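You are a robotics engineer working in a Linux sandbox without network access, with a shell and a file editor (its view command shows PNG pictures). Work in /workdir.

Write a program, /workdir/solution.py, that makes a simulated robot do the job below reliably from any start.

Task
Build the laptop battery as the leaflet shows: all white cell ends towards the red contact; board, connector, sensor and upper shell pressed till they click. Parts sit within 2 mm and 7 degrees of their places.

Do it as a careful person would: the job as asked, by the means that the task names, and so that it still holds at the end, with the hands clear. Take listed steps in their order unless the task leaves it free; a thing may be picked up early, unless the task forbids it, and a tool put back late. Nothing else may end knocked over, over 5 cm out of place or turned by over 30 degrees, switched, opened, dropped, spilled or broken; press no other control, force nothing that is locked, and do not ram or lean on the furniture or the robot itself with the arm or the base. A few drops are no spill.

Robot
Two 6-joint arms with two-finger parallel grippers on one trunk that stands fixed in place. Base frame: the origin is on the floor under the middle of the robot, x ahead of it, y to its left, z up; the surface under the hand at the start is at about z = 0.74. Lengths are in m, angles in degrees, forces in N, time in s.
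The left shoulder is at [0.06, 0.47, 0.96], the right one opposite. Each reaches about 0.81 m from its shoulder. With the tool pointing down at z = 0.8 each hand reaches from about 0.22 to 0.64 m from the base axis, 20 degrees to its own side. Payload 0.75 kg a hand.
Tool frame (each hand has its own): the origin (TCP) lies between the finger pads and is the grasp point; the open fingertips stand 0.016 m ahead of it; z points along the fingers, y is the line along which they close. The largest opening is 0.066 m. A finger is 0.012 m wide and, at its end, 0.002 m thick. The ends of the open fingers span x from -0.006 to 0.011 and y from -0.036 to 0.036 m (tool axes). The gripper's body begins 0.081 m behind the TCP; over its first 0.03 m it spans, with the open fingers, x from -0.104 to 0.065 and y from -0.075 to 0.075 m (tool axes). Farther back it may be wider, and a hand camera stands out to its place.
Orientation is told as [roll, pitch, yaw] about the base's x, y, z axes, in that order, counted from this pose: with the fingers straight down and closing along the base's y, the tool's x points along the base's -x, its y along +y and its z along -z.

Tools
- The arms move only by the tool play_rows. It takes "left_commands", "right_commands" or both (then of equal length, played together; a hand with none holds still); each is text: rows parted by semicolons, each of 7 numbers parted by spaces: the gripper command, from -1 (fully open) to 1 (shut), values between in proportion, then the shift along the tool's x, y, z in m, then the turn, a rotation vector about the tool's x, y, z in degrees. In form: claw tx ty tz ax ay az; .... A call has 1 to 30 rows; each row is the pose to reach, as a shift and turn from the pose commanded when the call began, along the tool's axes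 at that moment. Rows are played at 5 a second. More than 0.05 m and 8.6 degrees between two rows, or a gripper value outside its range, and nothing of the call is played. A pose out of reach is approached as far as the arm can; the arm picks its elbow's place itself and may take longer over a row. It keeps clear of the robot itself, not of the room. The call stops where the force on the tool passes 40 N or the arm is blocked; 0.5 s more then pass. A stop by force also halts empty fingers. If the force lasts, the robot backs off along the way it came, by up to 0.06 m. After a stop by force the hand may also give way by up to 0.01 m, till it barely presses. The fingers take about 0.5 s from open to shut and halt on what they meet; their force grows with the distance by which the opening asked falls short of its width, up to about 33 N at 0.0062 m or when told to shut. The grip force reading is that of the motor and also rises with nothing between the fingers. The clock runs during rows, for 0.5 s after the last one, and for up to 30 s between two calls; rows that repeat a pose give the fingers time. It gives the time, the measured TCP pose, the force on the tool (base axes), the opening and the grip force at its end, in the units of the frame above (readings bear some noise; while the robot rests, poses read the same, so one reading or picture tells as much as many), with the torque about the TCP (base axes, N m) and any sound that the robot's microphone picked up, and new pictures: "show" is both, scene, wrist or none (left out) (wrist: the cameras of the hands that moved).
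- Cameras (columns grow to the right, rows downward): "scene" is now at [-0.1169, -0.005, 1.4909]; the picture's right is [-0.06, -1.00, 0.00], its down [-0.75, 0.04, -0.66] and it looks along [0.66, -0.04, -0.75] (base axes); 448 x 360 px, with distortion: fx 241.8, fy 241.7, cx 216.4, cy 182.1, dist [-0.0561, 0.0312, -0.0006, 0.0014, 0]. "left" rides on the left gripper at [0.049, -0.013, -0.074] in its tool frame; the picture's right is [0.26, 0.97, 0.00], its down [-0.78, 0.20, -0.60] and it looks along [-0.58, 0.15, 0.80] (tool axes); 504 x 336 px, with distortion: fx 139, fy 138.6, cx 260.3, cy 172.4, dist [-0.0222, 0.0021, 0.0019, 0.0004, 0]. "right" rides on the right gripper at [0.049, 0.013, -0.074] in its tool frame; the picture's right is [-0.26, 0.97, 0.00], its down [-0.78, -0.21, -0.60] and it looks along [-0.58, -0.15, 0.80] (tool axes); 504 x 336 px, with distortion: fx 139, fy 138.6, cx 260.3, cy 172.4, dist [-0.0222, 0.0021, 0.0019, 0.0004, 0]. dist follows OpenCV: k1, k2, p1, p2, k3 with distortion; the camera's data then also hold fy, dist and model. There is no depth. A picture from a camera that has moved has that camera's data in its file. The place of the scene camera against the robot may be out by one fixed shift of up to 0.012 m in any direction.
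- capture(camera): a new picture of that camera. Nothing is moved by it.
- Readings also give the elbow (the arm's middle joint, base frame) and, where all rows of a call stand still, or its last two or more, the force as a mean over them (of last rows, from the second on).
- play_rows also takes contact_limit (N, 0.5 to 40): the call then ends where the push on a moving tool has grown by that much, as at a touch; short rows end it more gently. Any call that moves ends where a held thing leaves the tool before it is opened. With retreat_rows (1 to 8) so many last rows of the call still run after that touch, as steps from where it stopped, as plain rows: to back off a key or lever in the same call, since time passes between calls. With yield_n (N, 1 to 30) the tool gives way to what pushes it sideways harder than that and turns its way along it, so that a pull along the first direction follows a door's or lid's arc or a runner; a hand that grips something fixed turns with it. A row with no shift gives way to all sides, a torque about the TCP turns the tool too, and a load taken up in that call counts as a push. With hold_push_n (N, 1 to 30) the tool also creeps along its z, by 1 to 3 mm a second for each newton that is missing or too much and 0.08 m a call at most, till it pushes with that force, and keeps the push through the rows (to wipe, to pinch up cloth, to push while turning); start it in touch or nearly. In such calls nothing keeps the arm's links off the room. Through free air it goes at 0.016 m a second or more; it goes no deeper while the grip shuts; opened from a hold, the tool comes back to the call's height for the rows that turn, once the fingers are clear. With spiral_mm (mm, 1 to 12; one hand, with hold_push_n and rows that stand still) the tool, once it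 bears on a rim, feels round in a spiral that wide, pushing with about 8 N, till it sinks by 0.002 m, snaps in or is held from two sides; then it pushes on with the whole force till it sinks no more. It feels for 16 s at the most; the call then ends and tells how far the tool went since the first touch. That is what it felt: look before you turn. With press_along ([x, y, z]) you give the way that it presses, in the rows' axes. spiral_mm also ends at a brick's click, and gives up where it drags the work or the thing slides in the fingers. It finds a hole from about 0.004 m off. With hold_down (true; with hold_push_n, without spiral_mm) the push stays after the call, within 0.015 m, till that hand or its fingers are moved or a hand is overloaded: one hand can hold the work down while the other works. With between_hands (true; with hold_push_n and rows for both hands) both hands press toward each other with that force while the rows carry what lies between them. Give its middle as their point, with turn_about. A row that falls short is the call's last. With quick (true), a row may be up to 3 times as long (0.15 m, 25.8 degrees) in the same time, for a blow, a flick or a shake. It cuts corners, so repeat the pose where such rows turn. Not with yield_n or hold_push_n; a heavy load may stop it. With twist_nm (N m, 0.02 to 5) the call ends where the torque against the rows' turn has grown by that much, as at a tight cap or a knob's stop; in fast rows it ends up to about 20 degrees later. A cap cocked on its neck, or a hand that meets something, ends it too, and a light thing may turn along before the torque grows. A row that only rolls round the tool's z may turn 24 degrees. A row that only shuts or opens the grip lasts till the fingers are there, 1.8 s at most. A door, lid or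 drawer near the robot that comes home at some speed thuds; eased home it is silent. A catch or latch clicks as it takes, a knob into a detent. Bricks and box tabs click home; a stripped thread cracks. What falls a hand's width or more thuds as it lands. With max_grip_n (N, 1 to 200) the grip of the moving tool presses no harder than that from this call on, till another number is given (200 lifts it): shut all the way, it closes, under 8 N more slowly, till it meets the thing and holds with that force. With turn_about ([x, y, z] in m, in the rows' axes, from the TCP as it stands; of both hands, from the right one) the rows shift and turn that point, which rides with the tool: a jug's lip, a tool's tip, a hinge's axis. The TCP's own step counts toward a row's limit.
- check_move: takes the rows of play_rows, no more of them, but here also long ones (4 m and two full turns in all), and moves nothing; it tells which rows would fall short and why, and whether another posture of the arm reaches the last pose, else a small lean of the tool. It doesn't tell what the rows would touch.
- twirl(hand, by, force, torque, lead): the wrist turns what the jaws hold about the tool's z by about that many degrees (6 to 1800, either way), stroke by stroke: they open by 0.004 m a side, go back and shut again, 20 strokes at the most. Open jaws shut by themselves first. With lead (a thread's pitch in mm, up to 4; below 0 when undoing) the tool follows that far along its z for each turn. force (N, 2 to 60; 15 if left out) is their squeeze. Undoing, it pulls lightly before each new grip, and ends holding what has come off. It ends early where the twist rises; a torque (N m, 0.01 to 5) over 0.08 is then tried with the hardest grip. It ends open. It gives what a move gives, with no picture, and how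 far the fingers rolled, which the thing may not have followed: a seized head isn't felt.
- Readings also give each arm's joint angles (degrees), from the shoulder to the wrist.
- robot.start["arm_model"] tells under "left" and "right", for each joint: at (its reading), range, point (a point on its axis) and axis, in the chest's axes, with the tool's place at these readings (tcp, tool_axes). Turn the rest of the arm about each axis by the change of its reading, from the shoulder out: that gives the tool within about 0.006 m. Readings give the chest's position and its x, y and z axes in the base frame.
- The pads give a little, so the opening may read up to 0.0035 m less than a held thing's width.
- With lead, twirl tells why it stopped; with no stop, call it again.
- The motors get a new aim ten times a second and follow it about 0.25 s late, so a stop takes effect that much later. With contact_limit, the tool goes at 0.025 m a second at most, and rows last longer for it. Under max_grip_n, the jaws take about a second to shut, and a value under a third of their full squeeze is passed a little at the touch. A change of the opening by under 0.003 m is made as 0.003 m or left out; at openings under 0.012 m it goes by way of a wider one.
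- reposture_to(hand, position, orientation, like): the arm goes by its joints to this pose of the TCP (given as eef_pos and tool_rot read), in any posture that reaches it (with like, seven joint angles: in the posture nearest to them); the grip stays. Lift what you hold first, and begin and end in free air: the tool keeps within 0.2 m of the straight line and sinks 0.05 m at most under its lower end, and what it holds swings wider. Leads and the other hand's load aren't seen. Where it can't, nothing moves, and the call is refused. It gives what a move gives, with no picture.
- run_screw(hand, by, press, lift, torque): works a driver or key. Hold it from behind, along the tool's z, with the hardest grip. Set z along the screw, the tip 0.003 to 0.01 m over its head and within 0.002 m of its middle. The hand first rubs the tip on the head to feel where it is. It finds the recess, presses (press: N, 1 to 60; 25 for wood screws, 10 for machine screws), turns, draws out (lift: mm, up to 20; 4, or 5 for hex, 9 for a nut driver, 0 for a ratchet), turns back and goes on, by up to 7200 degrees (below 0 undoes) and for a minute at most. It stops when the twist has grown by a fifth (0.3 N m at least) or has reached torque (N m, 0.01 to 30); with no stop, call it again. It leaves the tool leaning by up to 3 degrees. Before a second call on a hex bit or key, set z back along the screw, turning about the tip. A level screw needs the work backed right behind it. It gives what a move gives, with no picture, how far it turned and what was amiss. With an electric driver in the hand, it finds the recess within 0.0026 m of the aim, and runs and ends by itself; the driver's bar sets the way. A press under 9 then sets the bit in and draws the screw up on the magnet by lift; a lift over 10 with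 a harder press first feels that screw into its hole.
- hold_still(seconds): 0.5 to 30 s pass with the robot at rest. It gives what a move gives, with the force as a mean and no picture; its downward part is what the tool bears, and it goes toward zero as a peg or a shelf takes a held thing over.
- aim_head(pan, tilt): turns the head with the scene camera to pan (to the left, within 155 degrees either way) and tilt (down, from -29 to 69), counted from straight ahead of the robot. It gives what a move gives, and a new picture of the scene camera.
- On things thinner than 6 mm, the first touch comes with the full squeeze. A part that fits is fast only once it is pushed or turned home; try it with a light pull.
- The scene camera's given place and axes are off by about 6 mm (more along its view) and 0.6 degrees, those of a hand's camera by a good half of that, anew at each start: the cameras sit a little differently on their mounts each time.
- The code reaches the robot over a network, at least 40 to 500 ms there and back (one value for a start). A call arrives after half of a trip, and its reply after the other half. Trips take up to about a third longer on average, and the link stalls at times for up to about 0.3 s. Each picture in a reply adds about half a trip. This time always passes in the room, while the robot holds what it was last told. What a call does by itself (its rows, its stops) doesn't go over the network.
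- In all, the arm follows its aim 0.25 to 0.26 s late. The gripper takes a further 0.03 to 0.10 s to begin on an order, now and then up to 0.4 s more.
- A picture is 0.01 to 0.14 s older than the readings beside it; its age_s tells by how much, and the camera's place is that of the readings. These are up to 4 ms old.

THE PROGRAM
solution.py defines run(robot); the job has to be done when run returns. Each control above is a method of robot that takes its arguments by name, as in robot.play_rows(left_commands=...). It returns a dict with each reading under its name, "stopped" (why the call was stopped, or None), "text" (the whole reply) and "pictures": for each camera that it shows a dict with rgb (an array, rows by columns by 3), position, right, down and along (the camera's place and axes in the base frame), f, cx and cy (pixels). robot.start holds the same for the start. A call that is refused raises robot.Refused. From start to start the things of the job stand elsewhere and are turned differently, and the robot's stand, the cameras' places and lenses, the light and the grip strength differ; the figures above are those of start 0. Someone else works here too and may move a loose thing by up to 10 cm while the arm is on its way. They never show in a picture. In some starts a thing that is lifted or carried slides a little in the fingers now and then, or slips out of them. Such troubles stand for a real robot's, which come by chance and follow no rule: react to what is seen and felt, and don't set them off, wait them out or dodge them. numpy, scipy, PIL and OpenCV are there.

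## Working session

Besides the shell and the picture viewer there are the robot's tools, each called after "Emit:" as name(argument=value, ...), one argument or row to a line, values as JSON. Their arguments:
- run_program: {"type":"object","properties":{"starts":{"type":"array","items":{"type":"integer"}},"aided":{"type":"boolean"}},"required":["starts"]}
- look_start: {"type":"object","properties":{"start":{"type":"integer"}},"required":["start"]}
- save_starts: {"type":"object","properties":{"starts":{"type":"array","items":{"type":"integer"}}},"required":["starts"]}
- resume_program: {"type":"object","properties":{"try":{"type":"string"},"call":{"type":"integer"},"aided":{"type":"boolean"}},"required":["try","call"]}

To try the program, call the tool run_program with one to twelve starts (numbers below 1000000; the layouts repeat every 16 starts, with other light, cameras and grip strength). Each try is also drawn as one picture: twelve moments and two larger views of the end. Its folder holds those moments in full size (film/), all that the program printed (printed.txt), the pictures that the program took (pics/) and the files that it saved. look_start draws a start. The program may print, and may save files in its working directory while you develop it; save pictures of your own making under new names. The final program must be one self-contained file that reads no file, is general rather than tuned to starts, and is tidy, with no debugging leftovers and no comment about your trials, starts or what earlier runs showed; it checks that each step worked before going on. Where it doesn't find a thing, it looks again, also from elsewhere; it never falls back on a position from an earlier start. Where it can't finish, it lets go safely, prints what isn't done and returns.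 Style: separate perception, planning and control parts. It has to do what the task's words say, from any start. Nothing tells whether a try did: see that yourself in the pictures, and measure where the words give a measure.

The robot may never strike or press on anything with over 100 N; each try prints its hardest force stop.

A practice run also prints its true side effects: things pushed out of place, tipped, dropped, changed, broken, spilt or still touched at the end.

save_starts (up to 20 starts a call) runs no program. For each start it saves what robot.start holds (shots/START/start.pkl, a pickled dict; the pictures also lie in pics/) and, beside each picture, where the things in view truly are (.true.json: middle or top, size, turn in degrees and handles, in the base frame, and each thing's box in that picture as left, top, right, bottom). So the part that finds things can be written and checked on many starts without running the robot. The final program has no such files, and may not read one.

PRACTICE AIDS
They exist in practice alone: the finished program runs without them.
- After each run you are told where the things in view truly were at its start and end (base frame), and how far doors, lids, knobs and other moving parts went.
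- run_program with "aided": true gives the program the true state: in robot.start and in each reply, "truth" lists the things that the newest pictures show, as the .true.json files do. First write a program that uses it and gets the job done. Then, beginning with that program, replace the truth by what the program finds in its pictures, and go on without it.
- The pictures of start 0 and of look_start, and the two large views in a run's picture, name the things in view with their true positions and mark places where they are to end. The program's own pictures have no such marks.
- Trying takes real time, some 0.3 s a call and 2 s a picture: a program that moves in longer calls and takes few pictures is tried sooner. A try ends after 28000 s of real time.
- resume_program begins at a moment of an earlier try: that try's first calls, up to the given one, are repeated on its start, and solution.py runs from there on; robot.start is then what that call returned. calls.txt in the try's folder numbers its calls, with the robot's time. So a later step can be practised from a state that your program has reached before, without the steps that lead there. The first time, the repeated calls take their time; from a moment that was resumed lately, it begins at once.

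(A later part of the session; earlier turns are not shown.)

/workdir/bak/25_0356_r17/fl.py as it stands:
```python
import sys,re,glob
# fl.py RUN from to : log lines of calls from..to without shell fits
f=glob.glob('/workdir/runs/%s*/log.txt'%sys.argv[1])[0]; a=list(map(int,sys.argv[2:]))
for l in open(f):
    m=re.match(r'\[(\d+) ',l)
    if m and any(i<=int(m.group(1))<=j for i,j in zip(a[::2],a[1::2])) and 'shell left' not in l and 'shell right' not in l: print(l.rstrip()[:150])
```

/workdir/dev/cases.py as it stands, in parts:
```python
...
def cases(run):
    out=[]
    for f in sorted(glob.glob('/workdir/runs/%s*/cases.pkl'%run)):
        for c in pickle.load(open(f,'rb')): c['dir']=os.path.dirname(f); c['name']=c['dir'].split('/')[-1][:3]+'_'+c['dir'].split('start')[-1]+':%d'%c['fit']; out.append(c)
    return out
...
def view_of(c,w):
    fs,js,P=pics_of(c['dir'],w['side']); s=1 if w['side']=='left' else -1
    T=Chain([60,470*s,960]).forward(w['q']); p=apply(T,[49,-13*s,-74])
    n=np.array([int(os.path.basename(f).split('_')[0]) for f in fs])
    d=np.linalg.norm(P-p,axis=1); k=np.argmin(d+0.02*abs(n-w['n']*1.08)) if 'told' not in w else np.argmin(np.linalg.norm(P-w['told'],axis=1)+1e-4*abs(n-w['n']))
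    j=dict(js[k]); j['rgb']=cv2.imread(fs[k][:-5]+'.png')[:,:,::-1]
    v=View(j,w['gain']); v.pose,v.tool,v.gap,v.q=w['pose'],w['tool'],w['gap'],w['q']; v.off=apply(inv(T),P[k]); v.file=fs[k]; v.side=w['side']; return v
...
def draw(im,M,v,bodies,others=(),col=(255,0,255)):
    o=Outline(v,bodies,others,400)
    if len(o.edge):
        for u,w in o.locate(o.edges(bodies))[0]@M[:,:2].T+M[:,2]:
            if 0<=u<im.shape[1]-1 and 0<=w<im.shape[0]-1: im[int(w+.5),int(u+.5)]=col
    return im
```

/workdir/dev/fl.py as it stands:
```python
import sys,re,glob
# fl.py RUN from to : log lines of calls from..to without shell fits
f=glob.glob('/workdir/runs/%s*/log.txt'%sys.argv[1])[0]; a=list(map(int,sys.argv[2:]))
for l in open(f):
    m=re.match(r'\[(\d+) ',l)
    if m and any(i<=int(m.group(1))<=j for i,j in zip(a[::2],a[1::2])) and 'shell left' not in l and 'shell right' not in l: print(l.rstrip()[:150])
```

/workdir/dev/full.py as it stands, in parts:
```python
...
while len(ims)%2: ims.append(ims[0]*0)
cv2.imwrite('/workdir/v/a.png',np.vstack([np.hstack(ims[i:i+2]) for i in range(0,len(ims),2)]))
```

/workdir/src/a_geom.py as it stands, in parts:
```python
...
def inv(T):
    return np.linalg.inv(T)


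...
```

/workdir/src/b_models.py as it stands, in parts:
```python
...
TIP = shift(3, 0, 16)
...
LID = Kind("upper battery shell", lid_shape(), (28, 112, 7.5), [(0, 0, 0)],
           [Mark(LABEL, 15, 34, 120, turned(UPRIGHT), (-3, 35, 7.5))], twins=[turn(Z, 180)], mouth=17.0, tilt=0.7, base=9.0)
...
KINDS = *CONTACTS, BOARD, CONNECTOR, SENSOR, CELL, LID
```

```bash
cd /workdir; grep -A1 "fit 2[2-5][0-9] " runs/017_start69/log.txt | grep -v "^--" | cut -c1-150 | sed -n '12,30p;68,84p'; for s in 68 69 71 72 74 75 76 78 79; do python3 dev/sl.py 017_start$s 13 5000 | sed -E 's/lid (hover|corner|drawn|edge|folded|seen|pressed) \[[^a-z]*//g' | cut -c1-420; done
```

```text
[645 1206]  fit 227 lying upper battery shell agr 0.28 len 920 [-3.6 -6.2 0.4 -3.0 -1.4 3.0] share 0.00 [0.0]
[645 1206]    truth lying err [-3.9 -6.4 -0.4] tool [-6.2 -3.3 -2.5] start off 0.9 tilt 0 
[655 1221]  fit 228 lying upper battery shell agr 0.20 len 769 [-11.1 0.4 0.4 -1.7 -0.3 9.0] share 0.00 [0.0]
[655 1221]    truth lying err [-5.8 -4.2 -0.4] tool [-3.7 -5.2 -3.3] start off 7.1 tilt 0 
[656 1227]  fit 229 lying upper battery shell agr 0.19 len 939 [-0.5 3.9 1.5 -1.8 -0.1 0.0] share 0.00 [0.0]
[656 1227]    truth lying err [-6.3 -0.2 1.1] tool [0.0 -5.8 -2.6] start off 7.2 tilt 0 
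[666 1243]  fit 230 lying upper battery shell agr 0.27 len 726 [-1.3 2.3 5.6 -0.4 1.0 2.5] share 0.00 [0.0]
[666 1243]    truth lying err [-7.2 -4.5 5.2] tool [-3.6 -5.6 -7.4] start off 9.1 tilt 0 
[668 1256]  fit 231 lying upper battery shell agr 0.35 len 618 [1.2 4.3 4.2 0.6 0.8 -0.9] share 0.00 [0.0]
[668 1256]    truth lying err [-6.0 -0.2 9.5] tool [1.6 3.6 -10.5] start off 10.0 tilt 0 
[678 1272]  fit 232 lying upper battery shell agr 0.30 len 573 [10.0 6.4 7.1 0.0 0.5 -13.5] share 0.00 [0.0]
[678 1272]    truth lying err [-10.4 1.8 12.4] tool [0.4 7.4 -14.5] start off 21.6 tilt 0 
[679 1278]  fit 233 lying upper battery shell agr 0.35 len 635 [5.3 -0.3 -1.6 0.4 0.2 3.3] share 0.00 [0.0]
[679 1278]    truth lying err [-5.1 1.5 10.8] tool [0.1 2.4 -11.8] start off 16.3 tilt 0 
[688 1294]  fit 234 lying upper battery shell agr 0.30 len 602 [14.1 6.2 1.4 0.5 0.8 -9.0] share 0.00 [0.0]
[688 1294]    truth lying err [-9.5 8.9 13.8] tool [-7.2 5.6 -16.6] start off 26.8 tilt 0 
[689 1300]  fit 235 lying upper battery shell agr 0.35 len 633 [4.6 -1.5 -2.2 0.3 0.6 3.2] share 0.00 [0.0]
[689 1300]    truth lying err [-4.9 7.4 11.5] tool [-5.8 1.8 -13.3] start off 19.0 tilt 0 
[698 1315]  fit 236 lying upper battery shell agr 0.38 len 568 [14.1 2.8 8.8 1.2 0.4 -9.0] share 0.00 [0.0]
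[779 1522]  fit 255 lying upper battery shell agr 0.20 len 819 [-19.9 2.0 2.1 0.3 0.5 -8.6] share 0.00 [0.0]
[779 1522]    truth lying err [-43.4 49.8 38.9] tool [-47.5 39.2 -45.7] start off 64.7 tilt 0 
[780 1526]  fit 256 lying upper battery shell agr 0.24 len 774 [0.4 1.2 3.9 2.2 -8.7 -0.5] share 0.00 [0.0]
[780 1526]    truth lying err [-43.0 51.0 42.8] tool [-46.5 38.0 -51.7] start off 76.7 tilt 0 
[788 1540]  fit 257 lying upper battery shell agr 0.25 len 732 [-0.7 3.2 -13.3 0.7 -14.5 -9.1] share 0.00 [0.0]
[788 1540]    truth lying err [-57.3 53.8 25.7] tool [-51.1 49.6 -42.1] start off 85.3 tilt 0 
[789 1542]  fit 258 lying upper battery shell agr 0.22 len 984 [-8.1 -9.9 -2.3 -3.9 15.6 1.5] share 0.00 [0.0]
[789 1542]    truth lying err [-65.5 43.9 23.4] tool [-46.0 60.2 -32.1] start off 82.7 tilt 0 
[791 1555]  fit 259 lying upper battery shell agr 0.15 len 317 [-5.2 10.7 -0.5 -2.2 -12.7 0.8] share -2.71 [0.0]
[791 1555]    truth lying err [-70.7 54.6 22.9] tool [-87.8 -15.1 -24.0] start off 82.3 tilt 0 UNSEEN
##### 017_start68 
 STEP13@1706 
  [897] plan 0.8 L @0.6 g55.1/56.0 
  [904] plan 0.4 L p6 p8 p10 p12 *snap* p14 rue True real 2576 cpu 159
##### 017_start69 
 STEP13@1183 
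  [639] plan 3.9 L 
  [642] plan inf  pull right [610.3 -110.3 764.9] [0.5 0.1 -0.8] [-60.8 -16.5  pulled [-0.5 -1.2 0.1] 
  [655] plan inf  pull right [567.1 -125.0 767.1] [0.2 0.1 -1.0] [-37.7 -4.8 - pulled [2.3 -1.7 1.6] 
  [666] plan inf  pull left [539.2 88.0 772.7] [0.2 -0.1 -1.0] [-38.0 -0.3 -0. pulled [6.2 4.9 3.7] 
  [678] plan inf  pull left [543.7 90.8 779.9] [0.2 -0.1 -1.0] [-37.9 2.5 -0.0 pulled [5.1 2.5 5.7] 
  [688] plan inf  pull left [544.2 98.1 781.3] [0.2 -0.1 -1.0] [-37.9 2.4 -0.0 pulled [5.0 2.9 6.4] 
  [698] plan inf  pull right [533.2 -62.1 789.9] [0.2 0.2 -1.0] [-37.9 2.3 -0. 
  [701] plan inf  pull left [558.1 93.5 787.8] [0.2 -0.1 -1.0] [-37.9 2.6 -0.0 
  [704] plan inf  pull right [552.9 -119.5 796.3] [0.2 0.1 -1.0] [-38.0 0.9 -0 pulled [5.9 -3.7 6.2] 
  [714] plan inf  pull right [533.5 -57.0 795.2] [0.2 0.2 -1.0] [-37.9 2.3 -0. 
  [716] plan inf  pull left [559.0 99.9 789.8] [0.2 -0.1 -1.0] [-37.9 2.6 -0.0 pulled [4.2 2.8 7.1] 
  [727] plan inf  pull left [547.7 107.2 798.6] [0.2 -0.1 -1.0] [-38.0 0.5 -0. pulled [5.7 4.1 7.6] 
  [737] plan inf  pull right [540.7 -103.1 805.4] [0.2 0.1 -1.0] [-38.0 0.7 -0 
  [739] plan inf  pull left [561.3 99.3 796.3] [0.2 -0.1 -1.0] [-37.9 3.0 -0.0 pulled [3.6 2.2 5.4] 
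  [749] plan inf  pull left [547.0 110.7 802.5] [0.2 -0.1 -1.0] [-38.0 0.5 -0. pulled [4.0 5.1 6.7] 
  [758] plan inf  pull left [534.0 120.7 805.5] [0.1 -0.1 -1.0] [-38.0 0.1 -0. pulled [5.7 4.7 6.0] 
  [767] plan inf  pull left [533.1 130.7 806.3] [0.1 -0.1 -1.0] [-38.0 0.5 -0. 
  [768] plan inf  pull left [546.5 134.3 805.0] [0.1 -0.1 -1.0] [-37.9 2.8 -0. pulled [5.4 4.6 6.2] 
  [779] plan inf  pull left [512.6 138.4 807.8] [0.1 -0.1 -1.0] [-37.9 2.4 -0. pulled [3.8 2.2 6.1] 
  [788] plan 5.3 L 
  [789] plan inf  pull right [479.8 -79.0 807.8] [0.1 0.1 -1.0] [-38.0 0.9 -0. T:the upper b.. it was seen found(0.26,504,-18,748) (0,509,52,748)  
  [805] plan 2.7 R @0.3 g54.8/56.0 
  [813] plan 1.0 R p6 *snap* p8 rue True real 2209 cpu 210
##### 017_start71 
 STEP13@1251 
  [569] plan inf  pull right [641.2 -123.3 766.6] [0.5 0.3 -0.8] [-63.0 0.0 -0 pulled [2.5 -1.8 4.0] 
  [579] plan 6.0 R 
  [580] plan 7.9 R @0.1 g55.1/56.0 
  [586] plan 4.0 R p6 p8 p10 p12 p14 p16 p18 p20 p22 p24 p6 p8 p10 p12 p14 p16 p18 p20 p6 p8 p10 p12 p14 p16 p18 p20 p22 p24 p6 p8 p10 p12 p14 p16 p18 p20 p22 p24 p26 p6 p8 p10 p12 p14 p16 p18 p20 p22 p24 p26 alse True p6 p8 p10 p12 p14 *snap* p16 REV(-1.1 -1.2 1.9 -0.9 -1.2 -0.3) True True real 2119 cpu 145
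##### 017_start72 
 STEP13@1345 
  [606] plan 8.2 RR @-0.2 g55.0/56.0 
  [614] plan 5.4 RR 
  [621] plan 0.9 R @0.9 g55.0/56.0 
  [632] plan 0.6 R p6 p8 *snap* p10 rue True real 1918 cpu 129
##### 017_start74 
 STEP13@1093 
  [500] plan inf  pull left [679.4 99.2 765.8] [0.6 -0.2 -0.8] [-38.0 0.0 -0.0 pulled [0.5 3.5 -0.3] 
  [510] plan 5.8 L @0.1 g54.7/56.0 
  [516] plan 3.1 L p6 p8 p10 p12 p14 p16 p18 p20 p22 p24 p26 p6 p8 p10 p12 p14 p16 p18 p20 p22 p24 p26 p6 p8 p10 p12 p14 p16 p18 p20 p22 p24 p26 p6 p8 p10 p12 p14 p16 p18 p20 p22 p24 p26 p6 p8 p10 p12 p14 p16 p18 p20 p22 p24 p26 alse True p6 p8 p10 p12 p14 p16 p18 p20 *snap* p22 REV(0.8 -0.2 1.6 0.4 -0.2 1.0) True True real 1932 cpu 128
##### 017_start75 
 STEP13@1113 
  [619] plan 4.7 L @-1.5 g55.0/56.0 
  [630] plan 2.5 L p6 p8 p10 p12 p14 p16 p18 p20 p22 p24 p26 p6 p8 p10 p12 p14 p16 p18 p20 p22 p6 p8 p10 p12 p14 p16 p18 p20 p22 p24 p26 p6 p8 p10 p12 p14 p16 p18 p20 p22 p24 p26 p6 p8 p10 p12 p14 p16 p18 p20 p22 p24 p26 alse True p6 p8 *snap* p10 REV(0.2 -0.5 0.7 -0.2 -0.5 -0.9) True True real 1887 cpu 130
##### 017_start76 
 STEP13@1242 
  [574] plan 4.6 R @-2.2 g55.1/56.0 
  [583] plan 1.8 R p6 p8 *snap* p10 rue True real 1829 cpu 126
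##### 017_start78 
 STEP13@1180 
  [610] plan 10.6 L 
  [611] plan 11.4 L @-0.3 g54.8/56.0 
  [623] plan 1.5 L snap* p6 rue True real 1775 cpu 139
##### 017_start79 
 STEP13@1407 
  [618] plan 5.0 LL @0.6 g54.9/56.0 
  [629] plan 4.0 LL 
  [636] plan 0.8 L @0.6 g54.9/56.0 
  [647] plan 0.5 L p6 p8 p10 p12 p14 p16 p18 *snap* p20 rue True real 2039 cpu 132
```

```bash
cd /workdir; python3 dev/fl.py 017_start69 639 646 | cut -c1-170; cat > dev/whole.py <<'E'
# whole.py RUN fit ids... : whole pictures with the fitted part (magenta) and its start (green)
import sys
from cases import *
run=sys.argv[1]; ids=list(map(int,sys.argv[2:])); ims=[]
for c in cases(run):
    if c['fit'] in ids:
        v=view_of(c,c['views'][-1]); k=KINDS[c['kind']]; z=-1.3
        M=np.array([[z,0,655],[0,z,436]])
        im=cv2.warpAffine(v.rgb.clip(0,255).astype(np.uint8)[:,:,::-1],M,(655,436),flags=cv2.INTER_CUBIC); im=((im/255.)**.7*255).astype(np.uint8)
        draw(im,M,v,[(k.shape,c['start'])],v.hand,(0,255,0)); draw(im,M,v,[(k.shape,c['T'])],v.hand)
        cv2.putText(im,c['name'],(3,13),0,.45,(0,255,255),1); ims.append(im)
while len(ims)%2: ims.append(ims[0]*0)
cv2.imwrite('/workdir/v/a.png',np.vstack([np.hstack(ims[i:i+2]) for i in range(0,len(ims),2)]))
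E
dev/py dev/whole.py 017_start69 225 226 227 228 229 230; cat src/c_fit.py | sed -n 95,272p
```

```text
[639 1183]  fit 225 lying battery cell agr 0.32 len 260 [0.0 0.9 -1.5 -1.1 -0.0 0.2] share 0.60 [0.0]
[639 1183]    truth lying err [0.5 0.9 -0.5] tool [-0.9 -0.4 0.6] start off 1.1 tilt 113
[639 1183] review battery cell [0.2 1.0 0.1 -0.1 0.9 -1.2] False True
[639 1183] === STEP 13 upper battery shell cpu 135
[639 1183] plan upper battery shell 3.9 (left,False) [548.7 -14.9 747.5]
[642 1192]  fit 226 lying upper battery shell agr -0.05 len 700 [0.0 -1.4 -2.1 0.5 0.2 -2.8] share 0.22 [-244.0 0.0]
[642 1192]    truth lying err [-0.3 -0.3 -1.6] tool [-0.4 0.4 1.5] start off 1.3 tilt 0
[642 1192] plan upper battery shell inf None [548.7 -16.3 746.2]
[642 1192] pull right [610.3 -110.3 764.9] [0.5 0.1 -0.8] [-60.8 -16.5 -0.0]
[645 1206]  fit 227 lying upper battery shell agr 0.28 len 920 [-3.6 -6.2 0.4 -3.0 -1.4 3.0] share 0.00 [0.0]
[645 1206]    truth lying err [-3.9 -6.4 -0.4] tool [-6.2 -3.3 -2.5] start off 0.9 tilt 0
        run = np.c_[np.zeros(len(pace)), pace.cumsum(1)]
        count = np.ceil(run[:, -1] / self.STEP).astype(int)
        self.edge = np.repeat(np.arange(len(edges)), count)
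        self.along = np.concatenate([np.interp((np.arange(n) + 0.5) / n * r[-1], r, np.linspace(0, 1, 9))
                                     for n, r in zip(count, run)])
        self.part = 1.0 / count[self.edge]
        self.length = run[self.edge, -1] * self.part
        self.piece = self.edge * 1000 + np.concatenate([np.arange(n) * max(1, round(n / self.PIECE)) // n
                                                        for n in count])
        points = self.points(edges)
        self.keep((points[:, 2] > 12) & view.inside(view.pixels(points), 4)
                  & (np.linalg.norm(points, axis=1) < reach))
        eye, scene = view.pose[:3, 3], list(bodies) + list(others)
        rays = apply(view.pose, self.points(edges)) - eye
        self.keep(cast(scene, eye, rays, 0.03)[0] > 1)
        if not len(self.edge):
            self.expected = np.zeros((0, 3))
            return
        pixels, normals = self.locate(edges)
        first, count = np.unique(self.piece, return_index=True, return_counts=True)[1:]
        middle = first + count // 2
        ahead, behind = (cast(scene, eye, view.rays(pixels[middle] + side * normals[middle]))[1]
                         for side in (0.15, -0.15))
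        self.expected = 2 * (ahead - behind) / (ahead + behind).mean(1, keepdims=True)

    def keep(self, chosen):
        self.edge, self.along = self.edge[chosen], self.along[chosen]
        self.part, self.length = self.part[chosen], self.length[chosen]
        self.piece = np.unique(self.piece[chosen], return_inverse=True)[1]

    def edges(self, bodies):
        camera = inv(self.view.pose)
        return np.concatenate([apply(camera @ T, shape.outline(eye))
                               for (shape, T), eye in zip(bodies, self.eyes)])

    def points(self, edges, ahead=0.0):
        t = (self.along + ahead * self.part)[:, None]
        return edges[self.edge, 0] * (1 - t) + edges[self.edge, 1] * t

    def locate(self, edges):
        pixels = self.view.pixels(self.points(edges))
        run = self.view.pixels(self.points(edges, 0.1)) - pixels
        normals = run[:, ::-1] * [1, -1]
        return pixels, normals / (np.linalg.norm(normals, axis=1, keepdims=True) + 1e-12)

    def scores(self, points, normals, chosen, smooth):
        """From -1 to 1, for each of a stack of placings of the chosen points: how well the
        picture shows the expected contrasts there. Hue counts for more than shade."""
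        view = self.view
        slope, weight, _ = view.slopes(smooth)
        wanted = 3 * self.expected - 2 * self.expected.mean(1, keepdims=True)
        wanted = (wanted / (np.linalg.norm(wanted, axis=1, keepdims=True) + 1))[self.piece[chosen]].astype(np.float32)
        at = view.pixels(points).astype(np.float32)
        total = 0.0
        for k in (0, 1):
            seen = cv2.remap(slope[:, :, k] * weight[..., None], at, None, cv2.INTER_LINEAR)
            total += seen.reshape(len(at), -1) @ (wanted * normals[:, k:k + 1]).ravel()
        return total * 2.5 * view.width_of_edge(smooth) / (np.linalg.norm(wanted, axis=1).sum() + 1e-6)

    def agreement(self, bodies, smooth=0.6):
        if len(self.edge) < 10:
            return 0.0
        edges = self.edges(bodies)
        return float(self.scores(self.points(edges)[None], self.locate(edges)[1], slice(None), smooth)[0])

    def linearise(self, place, x, spread):
        """Some of the points, their normals, and how they move for each parameter's spread."""
        size = np.linalg.norm(self.expected, axis=1)[self.piece]
        chosen = np.flatnonzero(size >= min(0.3, np.median(size)))
        chosen = chosen[::1 + len(chosen) // 400]
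        edges = self.edges(place(x))
        points, normals = self.points(edges)[chosen], self.locate(edges)[1][chosen]
        moves = np.stack([self.points(self.edges(place(x + 0.01 * e)))[chosen] - points for e in np.diag(spread)])
        across = ((self.view.pixels(points + moves) - self.view.pixels(points)) * normals).sum(2)
        return chosen, points, normals, 100 * moves, 100 * across

    def equations(self, place, x, smooth):
        """Normal equations for a step of the parameters x of place(x). The picture's gradient
        is explained by blurred edges whose contrasts are solved for along with the step."""
        view, size = self.view, len(x)
        slope, weight, level = view.slopes(smooth)
        pixels, normals = self.locate(self.edges(place(x)))
        moves = np.stack([((view.pixels(self.points(self.edges(place(x + 0.01 * e)))) - pixels) * normals).sum(1)
                          for e in np.eye(size)], 1) * 100
        width = view.width_of_edge(smooth)
        radius = int(np.ceil(2.4 * width))
        grid = np.array([g for g in itertools.product(range(-radius, radius + 1), repeat=2)
                         if np.hypot(*g) <= radius + 0.5])
        near = np.rint(pixels).astype(int)[:, None] + grid
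        offset = near - pixels[:, None]
        bell = np.exp(-(offset ** 2).sum(2) / (2 * width ** 2)) / (2 * np.pi * width ** 2)
        bell *= self.length[:, None] * view.inside(near, 0)
        flank = bell * (offset * normals[:, None]).sum(2) / width ** 2
        cells, row = np.unique(near[..., 1].clip(0, view.height - 1) * view.width
                               + near[..., 0].clip(0, view.width - 1), return_inverse=True)
        row = (2 * row.reshape(bell.shape)[..., None] + [0, 1]).ravel()
        starts = np.arange(len(pixels) + 1) * 2 * len(grid)

        def spread(values):
            return sparse.csc_matrix(((values[..., None] * normals[:, None]).ravel(), row, starts),
                                     (2 * len(cells), len(pixels)))

        member = sparse.csr_matrix((np.ones(len(pixels)), self.piece, np.arange(len(pixels) + 1)))
        drawn, moved = (spread(bell) @ member).tocsr(), spread(flank)
        seen = slope.reshape(-1, 2, 3)[cells].reshape(-1, 3)
        even = np.repeat(weight.ravel()[cells], 2) * 3.3
        centre = near[:, len(grid) // 2]
        bright = member.T @ level[centre[:, 1].clip(0, view.height - 1),
                                  centre[:, 0].clip(0, view.width - 1)] / np.bincount(self.piece)
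        likely = self.expected * bright[:, None]
        firm = 1 / (0.6 * np.linalg.norm(likely, axis=1) + 0.15 * bright + 3) ** 2
        trust = even
        for _ in range(2):
            weighted = sparse.diags(trust) @ drawn
            solver = splu((weighted.T @ weighted + sparse.diags(firm)).tocsc())
            contrast = solver.solve(weighted.T @ (seen * trust[:, None]) + firm[:, None] * likely)
            left = seen - drawn @ contrast
            used, misfit = trust, (left ** 2).sum(1) * even ** 2
            trust = even / np.sqrt(1 + np.repeat(misfit[::2] + misfit[1::2], 2) * width ** 2 / 0.2)
        H, g = np.zeros((size, size)), np.zeros(size)
        for k in range(3):
            J = (moved @ (contrast[self.piece, k:k + 1] * moves)) * used[:, None]
            cross = weighted.T @ J
            H += J.T @ J - cross.T @ solver.solve(cross)
            g += J.T @ (left[:, k] * used)
        return H, g


class Fit:
    """Fits parameters, which are expected within `spread` of zero, to pictures. A sight is a
    view, a function from the parameters to (shape, pose) pairs, and bodies that may hide them."""

    def __init__(self, sights, spread, x=None, reach=260.0):
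        self.sights, self.spread, self.reach = sights, np.asarray(spread, float), reach
        self.x = np.zeros(len(spread)) if x is None else np.array(x, float)
        self.information = np.zeros((len(spread), len(spread)))
        self.agreement = self.length = 0.0

    def outlines(self):
        found = [(Outline(view, place(self.x), others, self.reach), place) for view, place, others in self.sights]
        return [(outline, place) for outline, place in found if len(outline.edge) >= 10]

    def search(self, scales=(3.0, 1.6, 0.8), swarm=1500):
        """Move to the best agreement that a swarm finds as it is narrowed scale by scale."""
        parts = [(outline, *outline.linearise(place, self.x, self.spread)) for outline, place in self.outlines()]
        if not parts:
            return self
        chance, size = np.random.default_rng(len(parts[0][2])), len(self.x)
        across = np.concatenate([part[-1] for part in parts], 1)
        steps = np.r_[np.zeros((1, size)), chance.normal(size=(swarm, size))]
        for scale in np.repeat(scales, 3):
            score = np.mean([outline.scores(points + np.tensordot(steps, moves, 1), normals, chosen, scale)
                             for outline, chosen, points, normals, moves, _ in parts], 0)
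            best = steps[np.argsort(0.002 * ((steps + self.x / self.spread) ** 2).sum(1) - score)[:20]]
            tight = 4 * np.eye(size) + across @ across.T * size / (across.shape[1] * scale ** 2)
            noise = chance.normal(size=(300, size)) @ np.linalg.inv(np.linalg.cholesky(tight))
            steps = np.r_[best, np.repeat(best, 15, 0) + noise]
        self.x = self.x + best[0] * self.spread
        return self

    def refine(self, smoothing=(1.0, 0.6)):
        prior = np.diag(self.spread ** -2.0)
        for smooth in smoothing:
            outlines = self.outlines()
            for _ in range(5 if outlines else 0):
                H, g = map(sum, zip(*(outline.equations(place, self.x, smooth) for outline, place in outlines)))
                step = np.linalg.solve(H + prior, g - prior @ self.x)
                self.x, self.information = self.x + 1.2 * step, H
                if step @ H @ step < 1.0:
                    break
        self.length = sum(len(outline.edge) for outline, _ in outlines)
        self.agreement = sum(len(outline.edge) * outline.agreement(place(self.x))
                             for outline, place in outlines) / max(self.length, 1)
        return self

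    @property
    def covariance(self):
        return np.linalg.inv(self.information + np.diag(self.spread ** -2.0))
```

View /workdir/v/a.png

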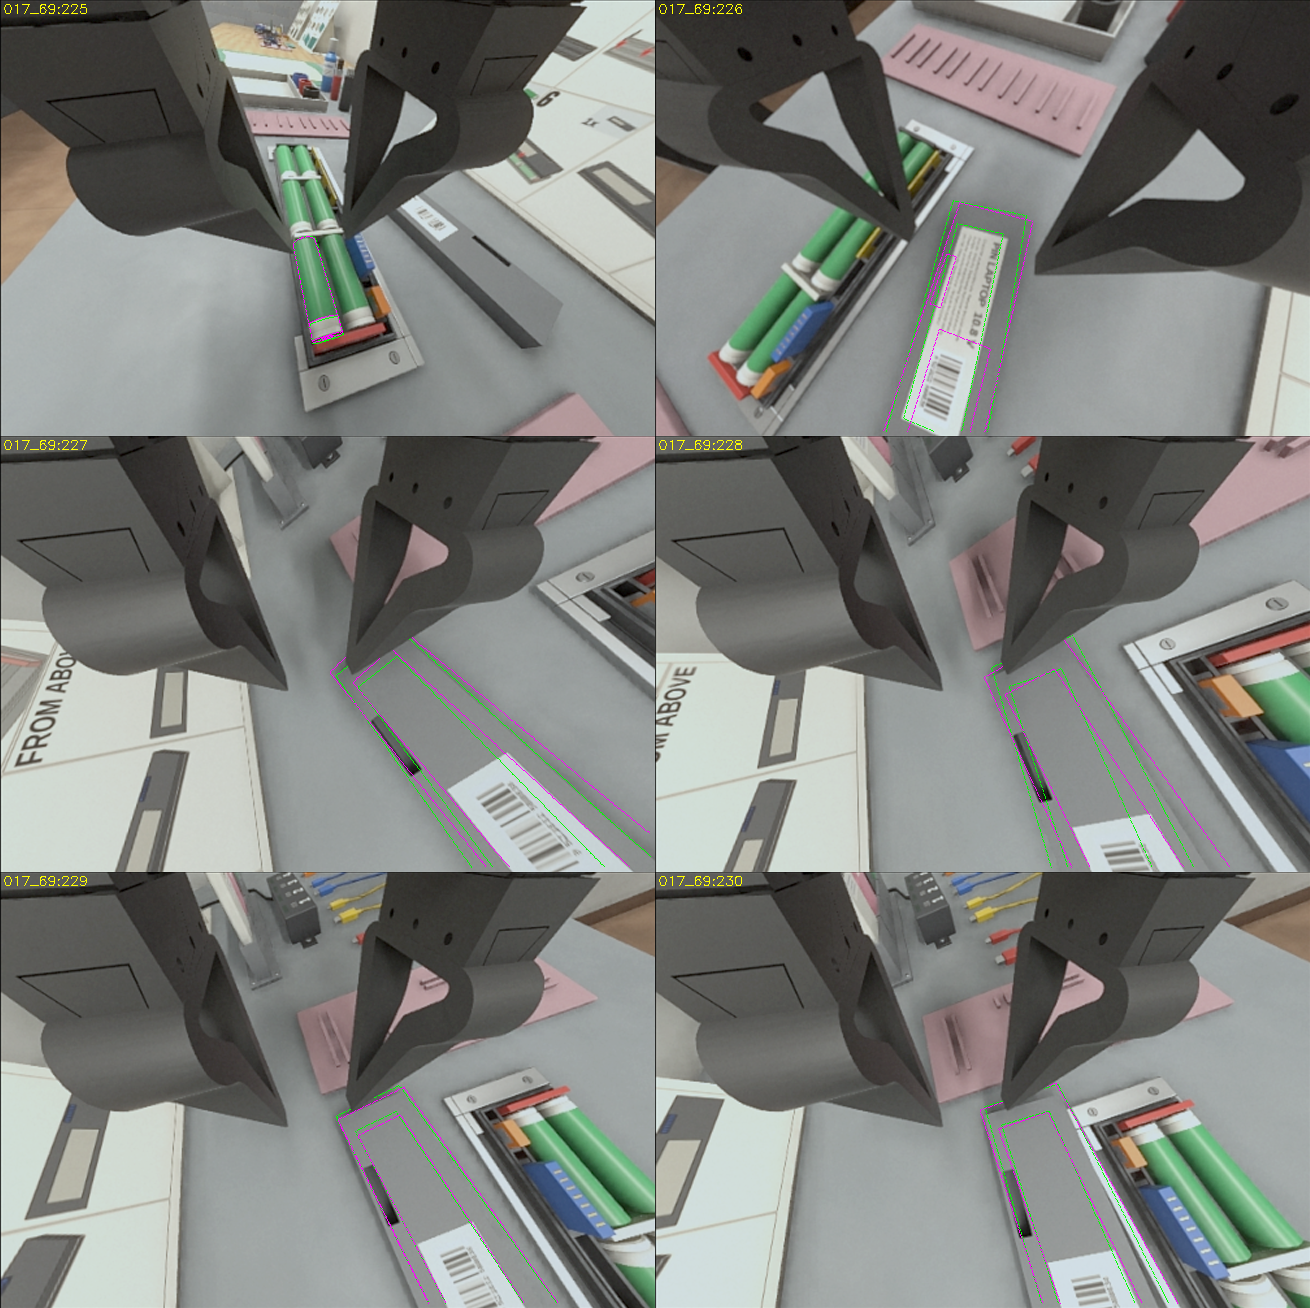

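```bash
cd /workdir; for s in 71 74 75 76 69; do echo "## $s"; sed -n '/=== STEP 13/,$p' runs/017_start$s/log.txt | grep "lid seen\|lid pressed\|lid drawn\|lid corner\|review\|snap\|truth held" | cut -c1-120 | tail -n +2 | head -13; done; cat > dev/t.py <<'E'
from cases import *
for c in cases('01[67]'):
    if KINDS[c['kind']] is LID and c['tag']=='held':
        key=c['dir']
        g=inv(c['in_hand'])@TIP
        if globals().get('last')!=(key,round(g[1,3]/10)): print(c['name'],'tip in lid',g[:3,3].round(),'dir',g[:3,2].round(2))
        last=key,round(g[1,3]/10)
E
dev/py dev/t.py
```

```text
## 71
[587 1291]    truth held err [-0.5 -0.2 1.3] tool [0.5 -0.5 -1.3] start off 1.0 tilt 0 
[599 1308] lid corner [-0.2 -0.3 -1.6 -0.3 -0.4 1.0 -0.4 -0.4 2.3 -0.4 -0.4 4.9]
[600 1309] lid drawn [0.5 0.5 -0.3 0.7 0.5 1.9 0.4 0.4 3.7 0.6 0.4 6.0]
[603 1314]    truth held err [-0.2 0.0 0.2] tool [0.1 -0.2 -0.2] start off 2.7 tilt 1 
[603 1314] lid seen [1.1 -0.1 -0.8 -1.5 -0.2 4.2 1.0 0.5 -0.8 -1.5 0.5 4.2]
[613 1326] lid pressed [1.9 -5.0 -4.3 -10.6 -5.5 -13.6 1.7 -1.8 -2.1 -10.7 -2.3 -11.4]
[620 1336] lid corner [0.2 -1.0 -1.4 -1.4 -1.0 1.1 0.1 -0.6 2.8 -1.6 -0.7 5.3]
[621 1337] lid drawn [1.2 1.7 -1.3 1.1 1.6 1.6 1.0 1.6 2.9 1.0 1.6 5.9]
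[624 1342]    truth held err [-0.3 -0.8 0.8] tool [-0.4 -0.3 -1.1] start off 9.8 tilt 3 
[624 1342] lid seen [0.4 3.8 2.0 7.0 3.2 17.0 0.4 2.2 1.6 6.9 1.6 16.6]
[632 1352] lid pressed [-0.1 -2.8 -3.0 -3.4 -2.9 -2.0 -0.1 -2.0 -1.4 -3.4 -2.1 -0.5]
[639 1361] lid corner [-1.9 -2.3 -0.7 -1.1 -2.4 1.9 -2.1 -2.6 3.1 -1.2 -2.6 5.7]
[640 1363] lid drawn [-0.4 1.9 -1.6 1.5 1.8 2.1 -0.5 1.4 2.1 1.4 1.3 5.9]
## 74
[517 1134]    truth held err [-0.4 -1.4 -0.2] tool [-1.3 -0.4 0.7] start off 1.3 tilt 1 
[525 1145] lid corner [-0.9 -0.1 -0.5 -1.3 -0.0 2.8 -1.0 -0.1 3.5 -1.5 -0.1 6.8]
[526 1147] lid drawn [-0.2 -1.6 -0.3 -0.6 -1.6 3.2 -0.3 -1.6 3.7 -0.7 -1.6 7.3]
[529 1152]    truth held err [-1.2 -0.3 -0.6] tool [-0.1 -1.2 0.7] start off 2.3 tilt 1 
[529 1152] lid seen [-0.0 -0.3 -0.6 -0.3 -0.3 0.3 -0.0 -0.4 -0.5 -0.3 -0.4 0.4]
[540 1165] lid pressed [0.4 3.4 -2.1 -6.3 3.8 -14.3 0.4 1.6 -0.4 -6.4 2.0 -12.5]
[543 1169] lid corner [-0.8 2.0 -1.1 -0.5 2.0 0.9 -1.0 2.1 2.9 -0.6 2.1 4.9]
[544 1171] lid drawn [1.2 0.7 -1.2 0.5 0.8 2.1 1.0 0.6 2.9 0.3 0.7 6.2]
[547 1176]    truth held err [-0.3 -0.8 -1.3] tool [-0.4 -0.3 1.5] start off 6.1 tilt 2 
[547 1176] lid seen [-0.0 -0.2 -0.3 1.2 -0.1 5.3 -0.0 0.1 -1.0 1.2 0.2 4.7]
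[558 1189] lid pressed [-0.3 2.1 -1.3 -2.5 2.2 -7.3 -0.3 1.5 -0.6 -2.5 1.6 -6.6]
[563 1196] lid corner [-1.2 2.6 -0.5 -2.1 2.6 1.7 -1.4 2.4 3.4 -2.2 2.4 5.6]
[564 1197] lid drawn [-0.1 0.8 -0.7 1.4 0.8 2.6 -0.2 1.2 2.8 1.3 1.2 6.2]
## 75
[631 1132]    truth held err [-0.7 0.7 1.6] tool [-0.1 0.6 -1.7] start off 1.8 tilt 0 
[643 1146] lid corner [-1.8 0.3 0.2 -1.6 0.4 3.4 -1.9 0.4 3.9 -1.8 0.4 7.2]
[644 1148] lid drawn [-0.2 -1.2 -0.2 -0.5 -1.2 3.4 -0.3 -1.2 3.5 -0.6 -1.2 7.1]
[647 1152]    truth held err [-0.4 -0.7 0.3] tool [0.7 0.4 -0.0] start off 1.4 tilt 1 
[647 1152] lid seen [0.4 -0.9 -0.7 0.7 -0.8 2.9 0.4 -0.8 -1.4 0.7 -0.8 2.2]
[658 1163] lid pressed [1.8 5.6 -2.4 -10.1 6.3 -15.9 1.7 2.5 -0.9 -10.2 3.2 -14.4]
[664 1170] lid corner [-0.6 1.0 -0.5 -1.7 1.0 2.5 -0.8 0.8 3.4 -1.8 0.8 6.4]
[665 1172] lid drawn [1.8 -1.5 -0.5 1.2 -1.4 2.9 1.6 -1.5 3.8 1.0 -1.5 7.2]
[668 1176]    truth held err [0.1 0.3 0.6] tool [-0.1 -0.2 -0.7] start off 9.3 tilt 3 
[668 1176] lid seen [-0.9 -3.8 2.1 9.0 -3.0 17.4 -1.0 -1.4 0.8 8.9 -0.6 16.2]
[677 1185] lid pressed [-1.0 1.3 -2.3 0.5 1.3 0.8 -1.0 1.7 -2.4 0.5 1.7 0.7]
[684 1193] lid corner [-1.2 2.6 -1.2 -0.1 2.6 0.3 -1.3 2.9 3.0 -0.2 2.9 4.5]
[685 1194] lid drawn [-0.0 -0.9 -1.1 1.6 -0.8 2.6 -0.1 -0.4 2.7 1.5 -0.3 6.4]
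## 76
[584 1266]    truth held err [0.6 -0.4 -0.2] tool [-0.4 0.6 0.1] start off 0.8 tilt 1 
[590 1275] lid corner [-1.6 -0.7 0.8 0.2 -0.8 5.0 -1.8 -1.3 4.6 0.1 -1.3 8.8]
[591 1277] lid drawn [0.5 0.9 0.2 2.0 0.8 4.1 0.3 0.4 4.1 1.9 0.4 8.0]
[594 1282]    truth held err [1.1 -0.6 -0.7] tool [-0.8 1.1 0.4] start off 1.6 tilt 1 
[594 1282] lid seen [1.5 0.3 0.6 0.6 0.3 1.7 1.5 0.6 0.0 0.6 0.6 1.1]
[597 1286] SOUND ['heard: snap']
[597 1286] lid pressed [1.2 -1.2 -0.2 -0.4 -1.2 -2.7 1.2 -0.7 -0.4 -0.4 -0.8 -2.9]
[601 1293] review upper battery shell [1.0 -0.5 -0.5 0.1 -0.5 0.3] True True
## 69
[814 1619]    truth held err [0.1 -0.2 0.6] tool [-0.1 0.1 -0.6] start off 0.5 tilt 1 
[826 1633] lid corner [0.2 0.8 1.0 0.6 0.8 5.2 0.0 0.6 5.3 0.5 0.6 9.5]
[827 1634] lid drawn [1.2 0.9 1.1 2.3 0.8 4.9 1.1 0.5 5.3 2.2 0.5 9.1]
[830 1638]    truth held err [-0.0 -0.5 0.3] tool [-0.5 -0.0 -0.4] start off 0.6 tilt 0 
[830 1638] lid seen [1.0 0.5 0.4 0.7 0.5 2.2 1.0 0.6 -0.5 0.7 0.6 1.2]
[832 1641] SOUND ['heard: snap']
[832 1641] lid pressed [0.4 -0.2 -0.3 0.1 -0.2 0.6 0.4 -0.1 -1.2 0.1 -0.1 -0.2]
[836 1646] review upper battery shell [0.2 0.0 -0.0 0.4 0.0 -0.1] True True
016_50:188 tip in lid [ -0. -22.  -2.] dir [ 0.    0.18 -0.98]
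016_50:193 tip in lid [  0. -25.   0.] dir [ 0.  0. -1.]
016_54:217 tip in lid [ 0. 34. -0.] dir [ 0. -0. -1.]
016_57:237 tip in lid [ -0. -59.  -2.] dir [ 0.    0.34 -0.94]
017_64:203 tip in lid [ -0. 108.  -1.] dir [ 0.   -0.49 -0.87]
017_64:220 tip in lid [-0. -0.  2.] dir [ 0.  0. -1.]
017_65:274 tip in lid [ 0. 46. -0.] dir [ 0.   -0.34 -0.94]
017_65:287 tip in lid [ 0. 12. -4.] dir [-0.  0. -1.]
017_68:299 tip in lid [-0.  1. -2.] dir [-0.  0. -1.]
017_69:262 tip in lid [ -0. -36.  -2.] dir [ 0.    0.17 -0.98]
017_71:213 tip in lid [ -0. -83.  -2.] dir [ 0.    0.5  -0.86]
017_71:221 tip in lid [ -0. -86.  -5.] dir [ 0.    0.4  -0.91]
017_72:207 tip in lid [ 0. 95. -1.] dir [-0.   -0.34 -0.94]
017_72:208 tip in lid [ 0. 97. -2.] dir [-0.01 -0.35 -0.94]
017_72:212 tip in lid [ -0. -11.  -3.] dir [-0.  0. -1.]
017_74:203 tip in lid [-0. 82. -2.] dir [ 0.   -0.34 -0.94]
017_74:215 tip in lid [ 0. 85. -5.] dir [ 0.03 -0.26 -0.96]
017_75:215 tip in lid [-0. 71.  4.] dir [ 0.   -0.35 -0.94]
017_75:227 tip in lid [ 0. 75. -5.] dir [ 0.07 -0.16 -0.99]
017_76:205 tip in lid [  0. -47.   2.] dir [ 0.    0.35 -0.94]
017_78:232 tip in lid [ 0. 59. -1.] dir [ 0.   -0.17 -0.98]
017_79:216 tip in lid [ -0. -46.   1.] dir [ 0.    0.18 -0.98]
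017_79:221 tip in lid [ 0. -0. -2.] dir [ 0.  0. -1.]
```

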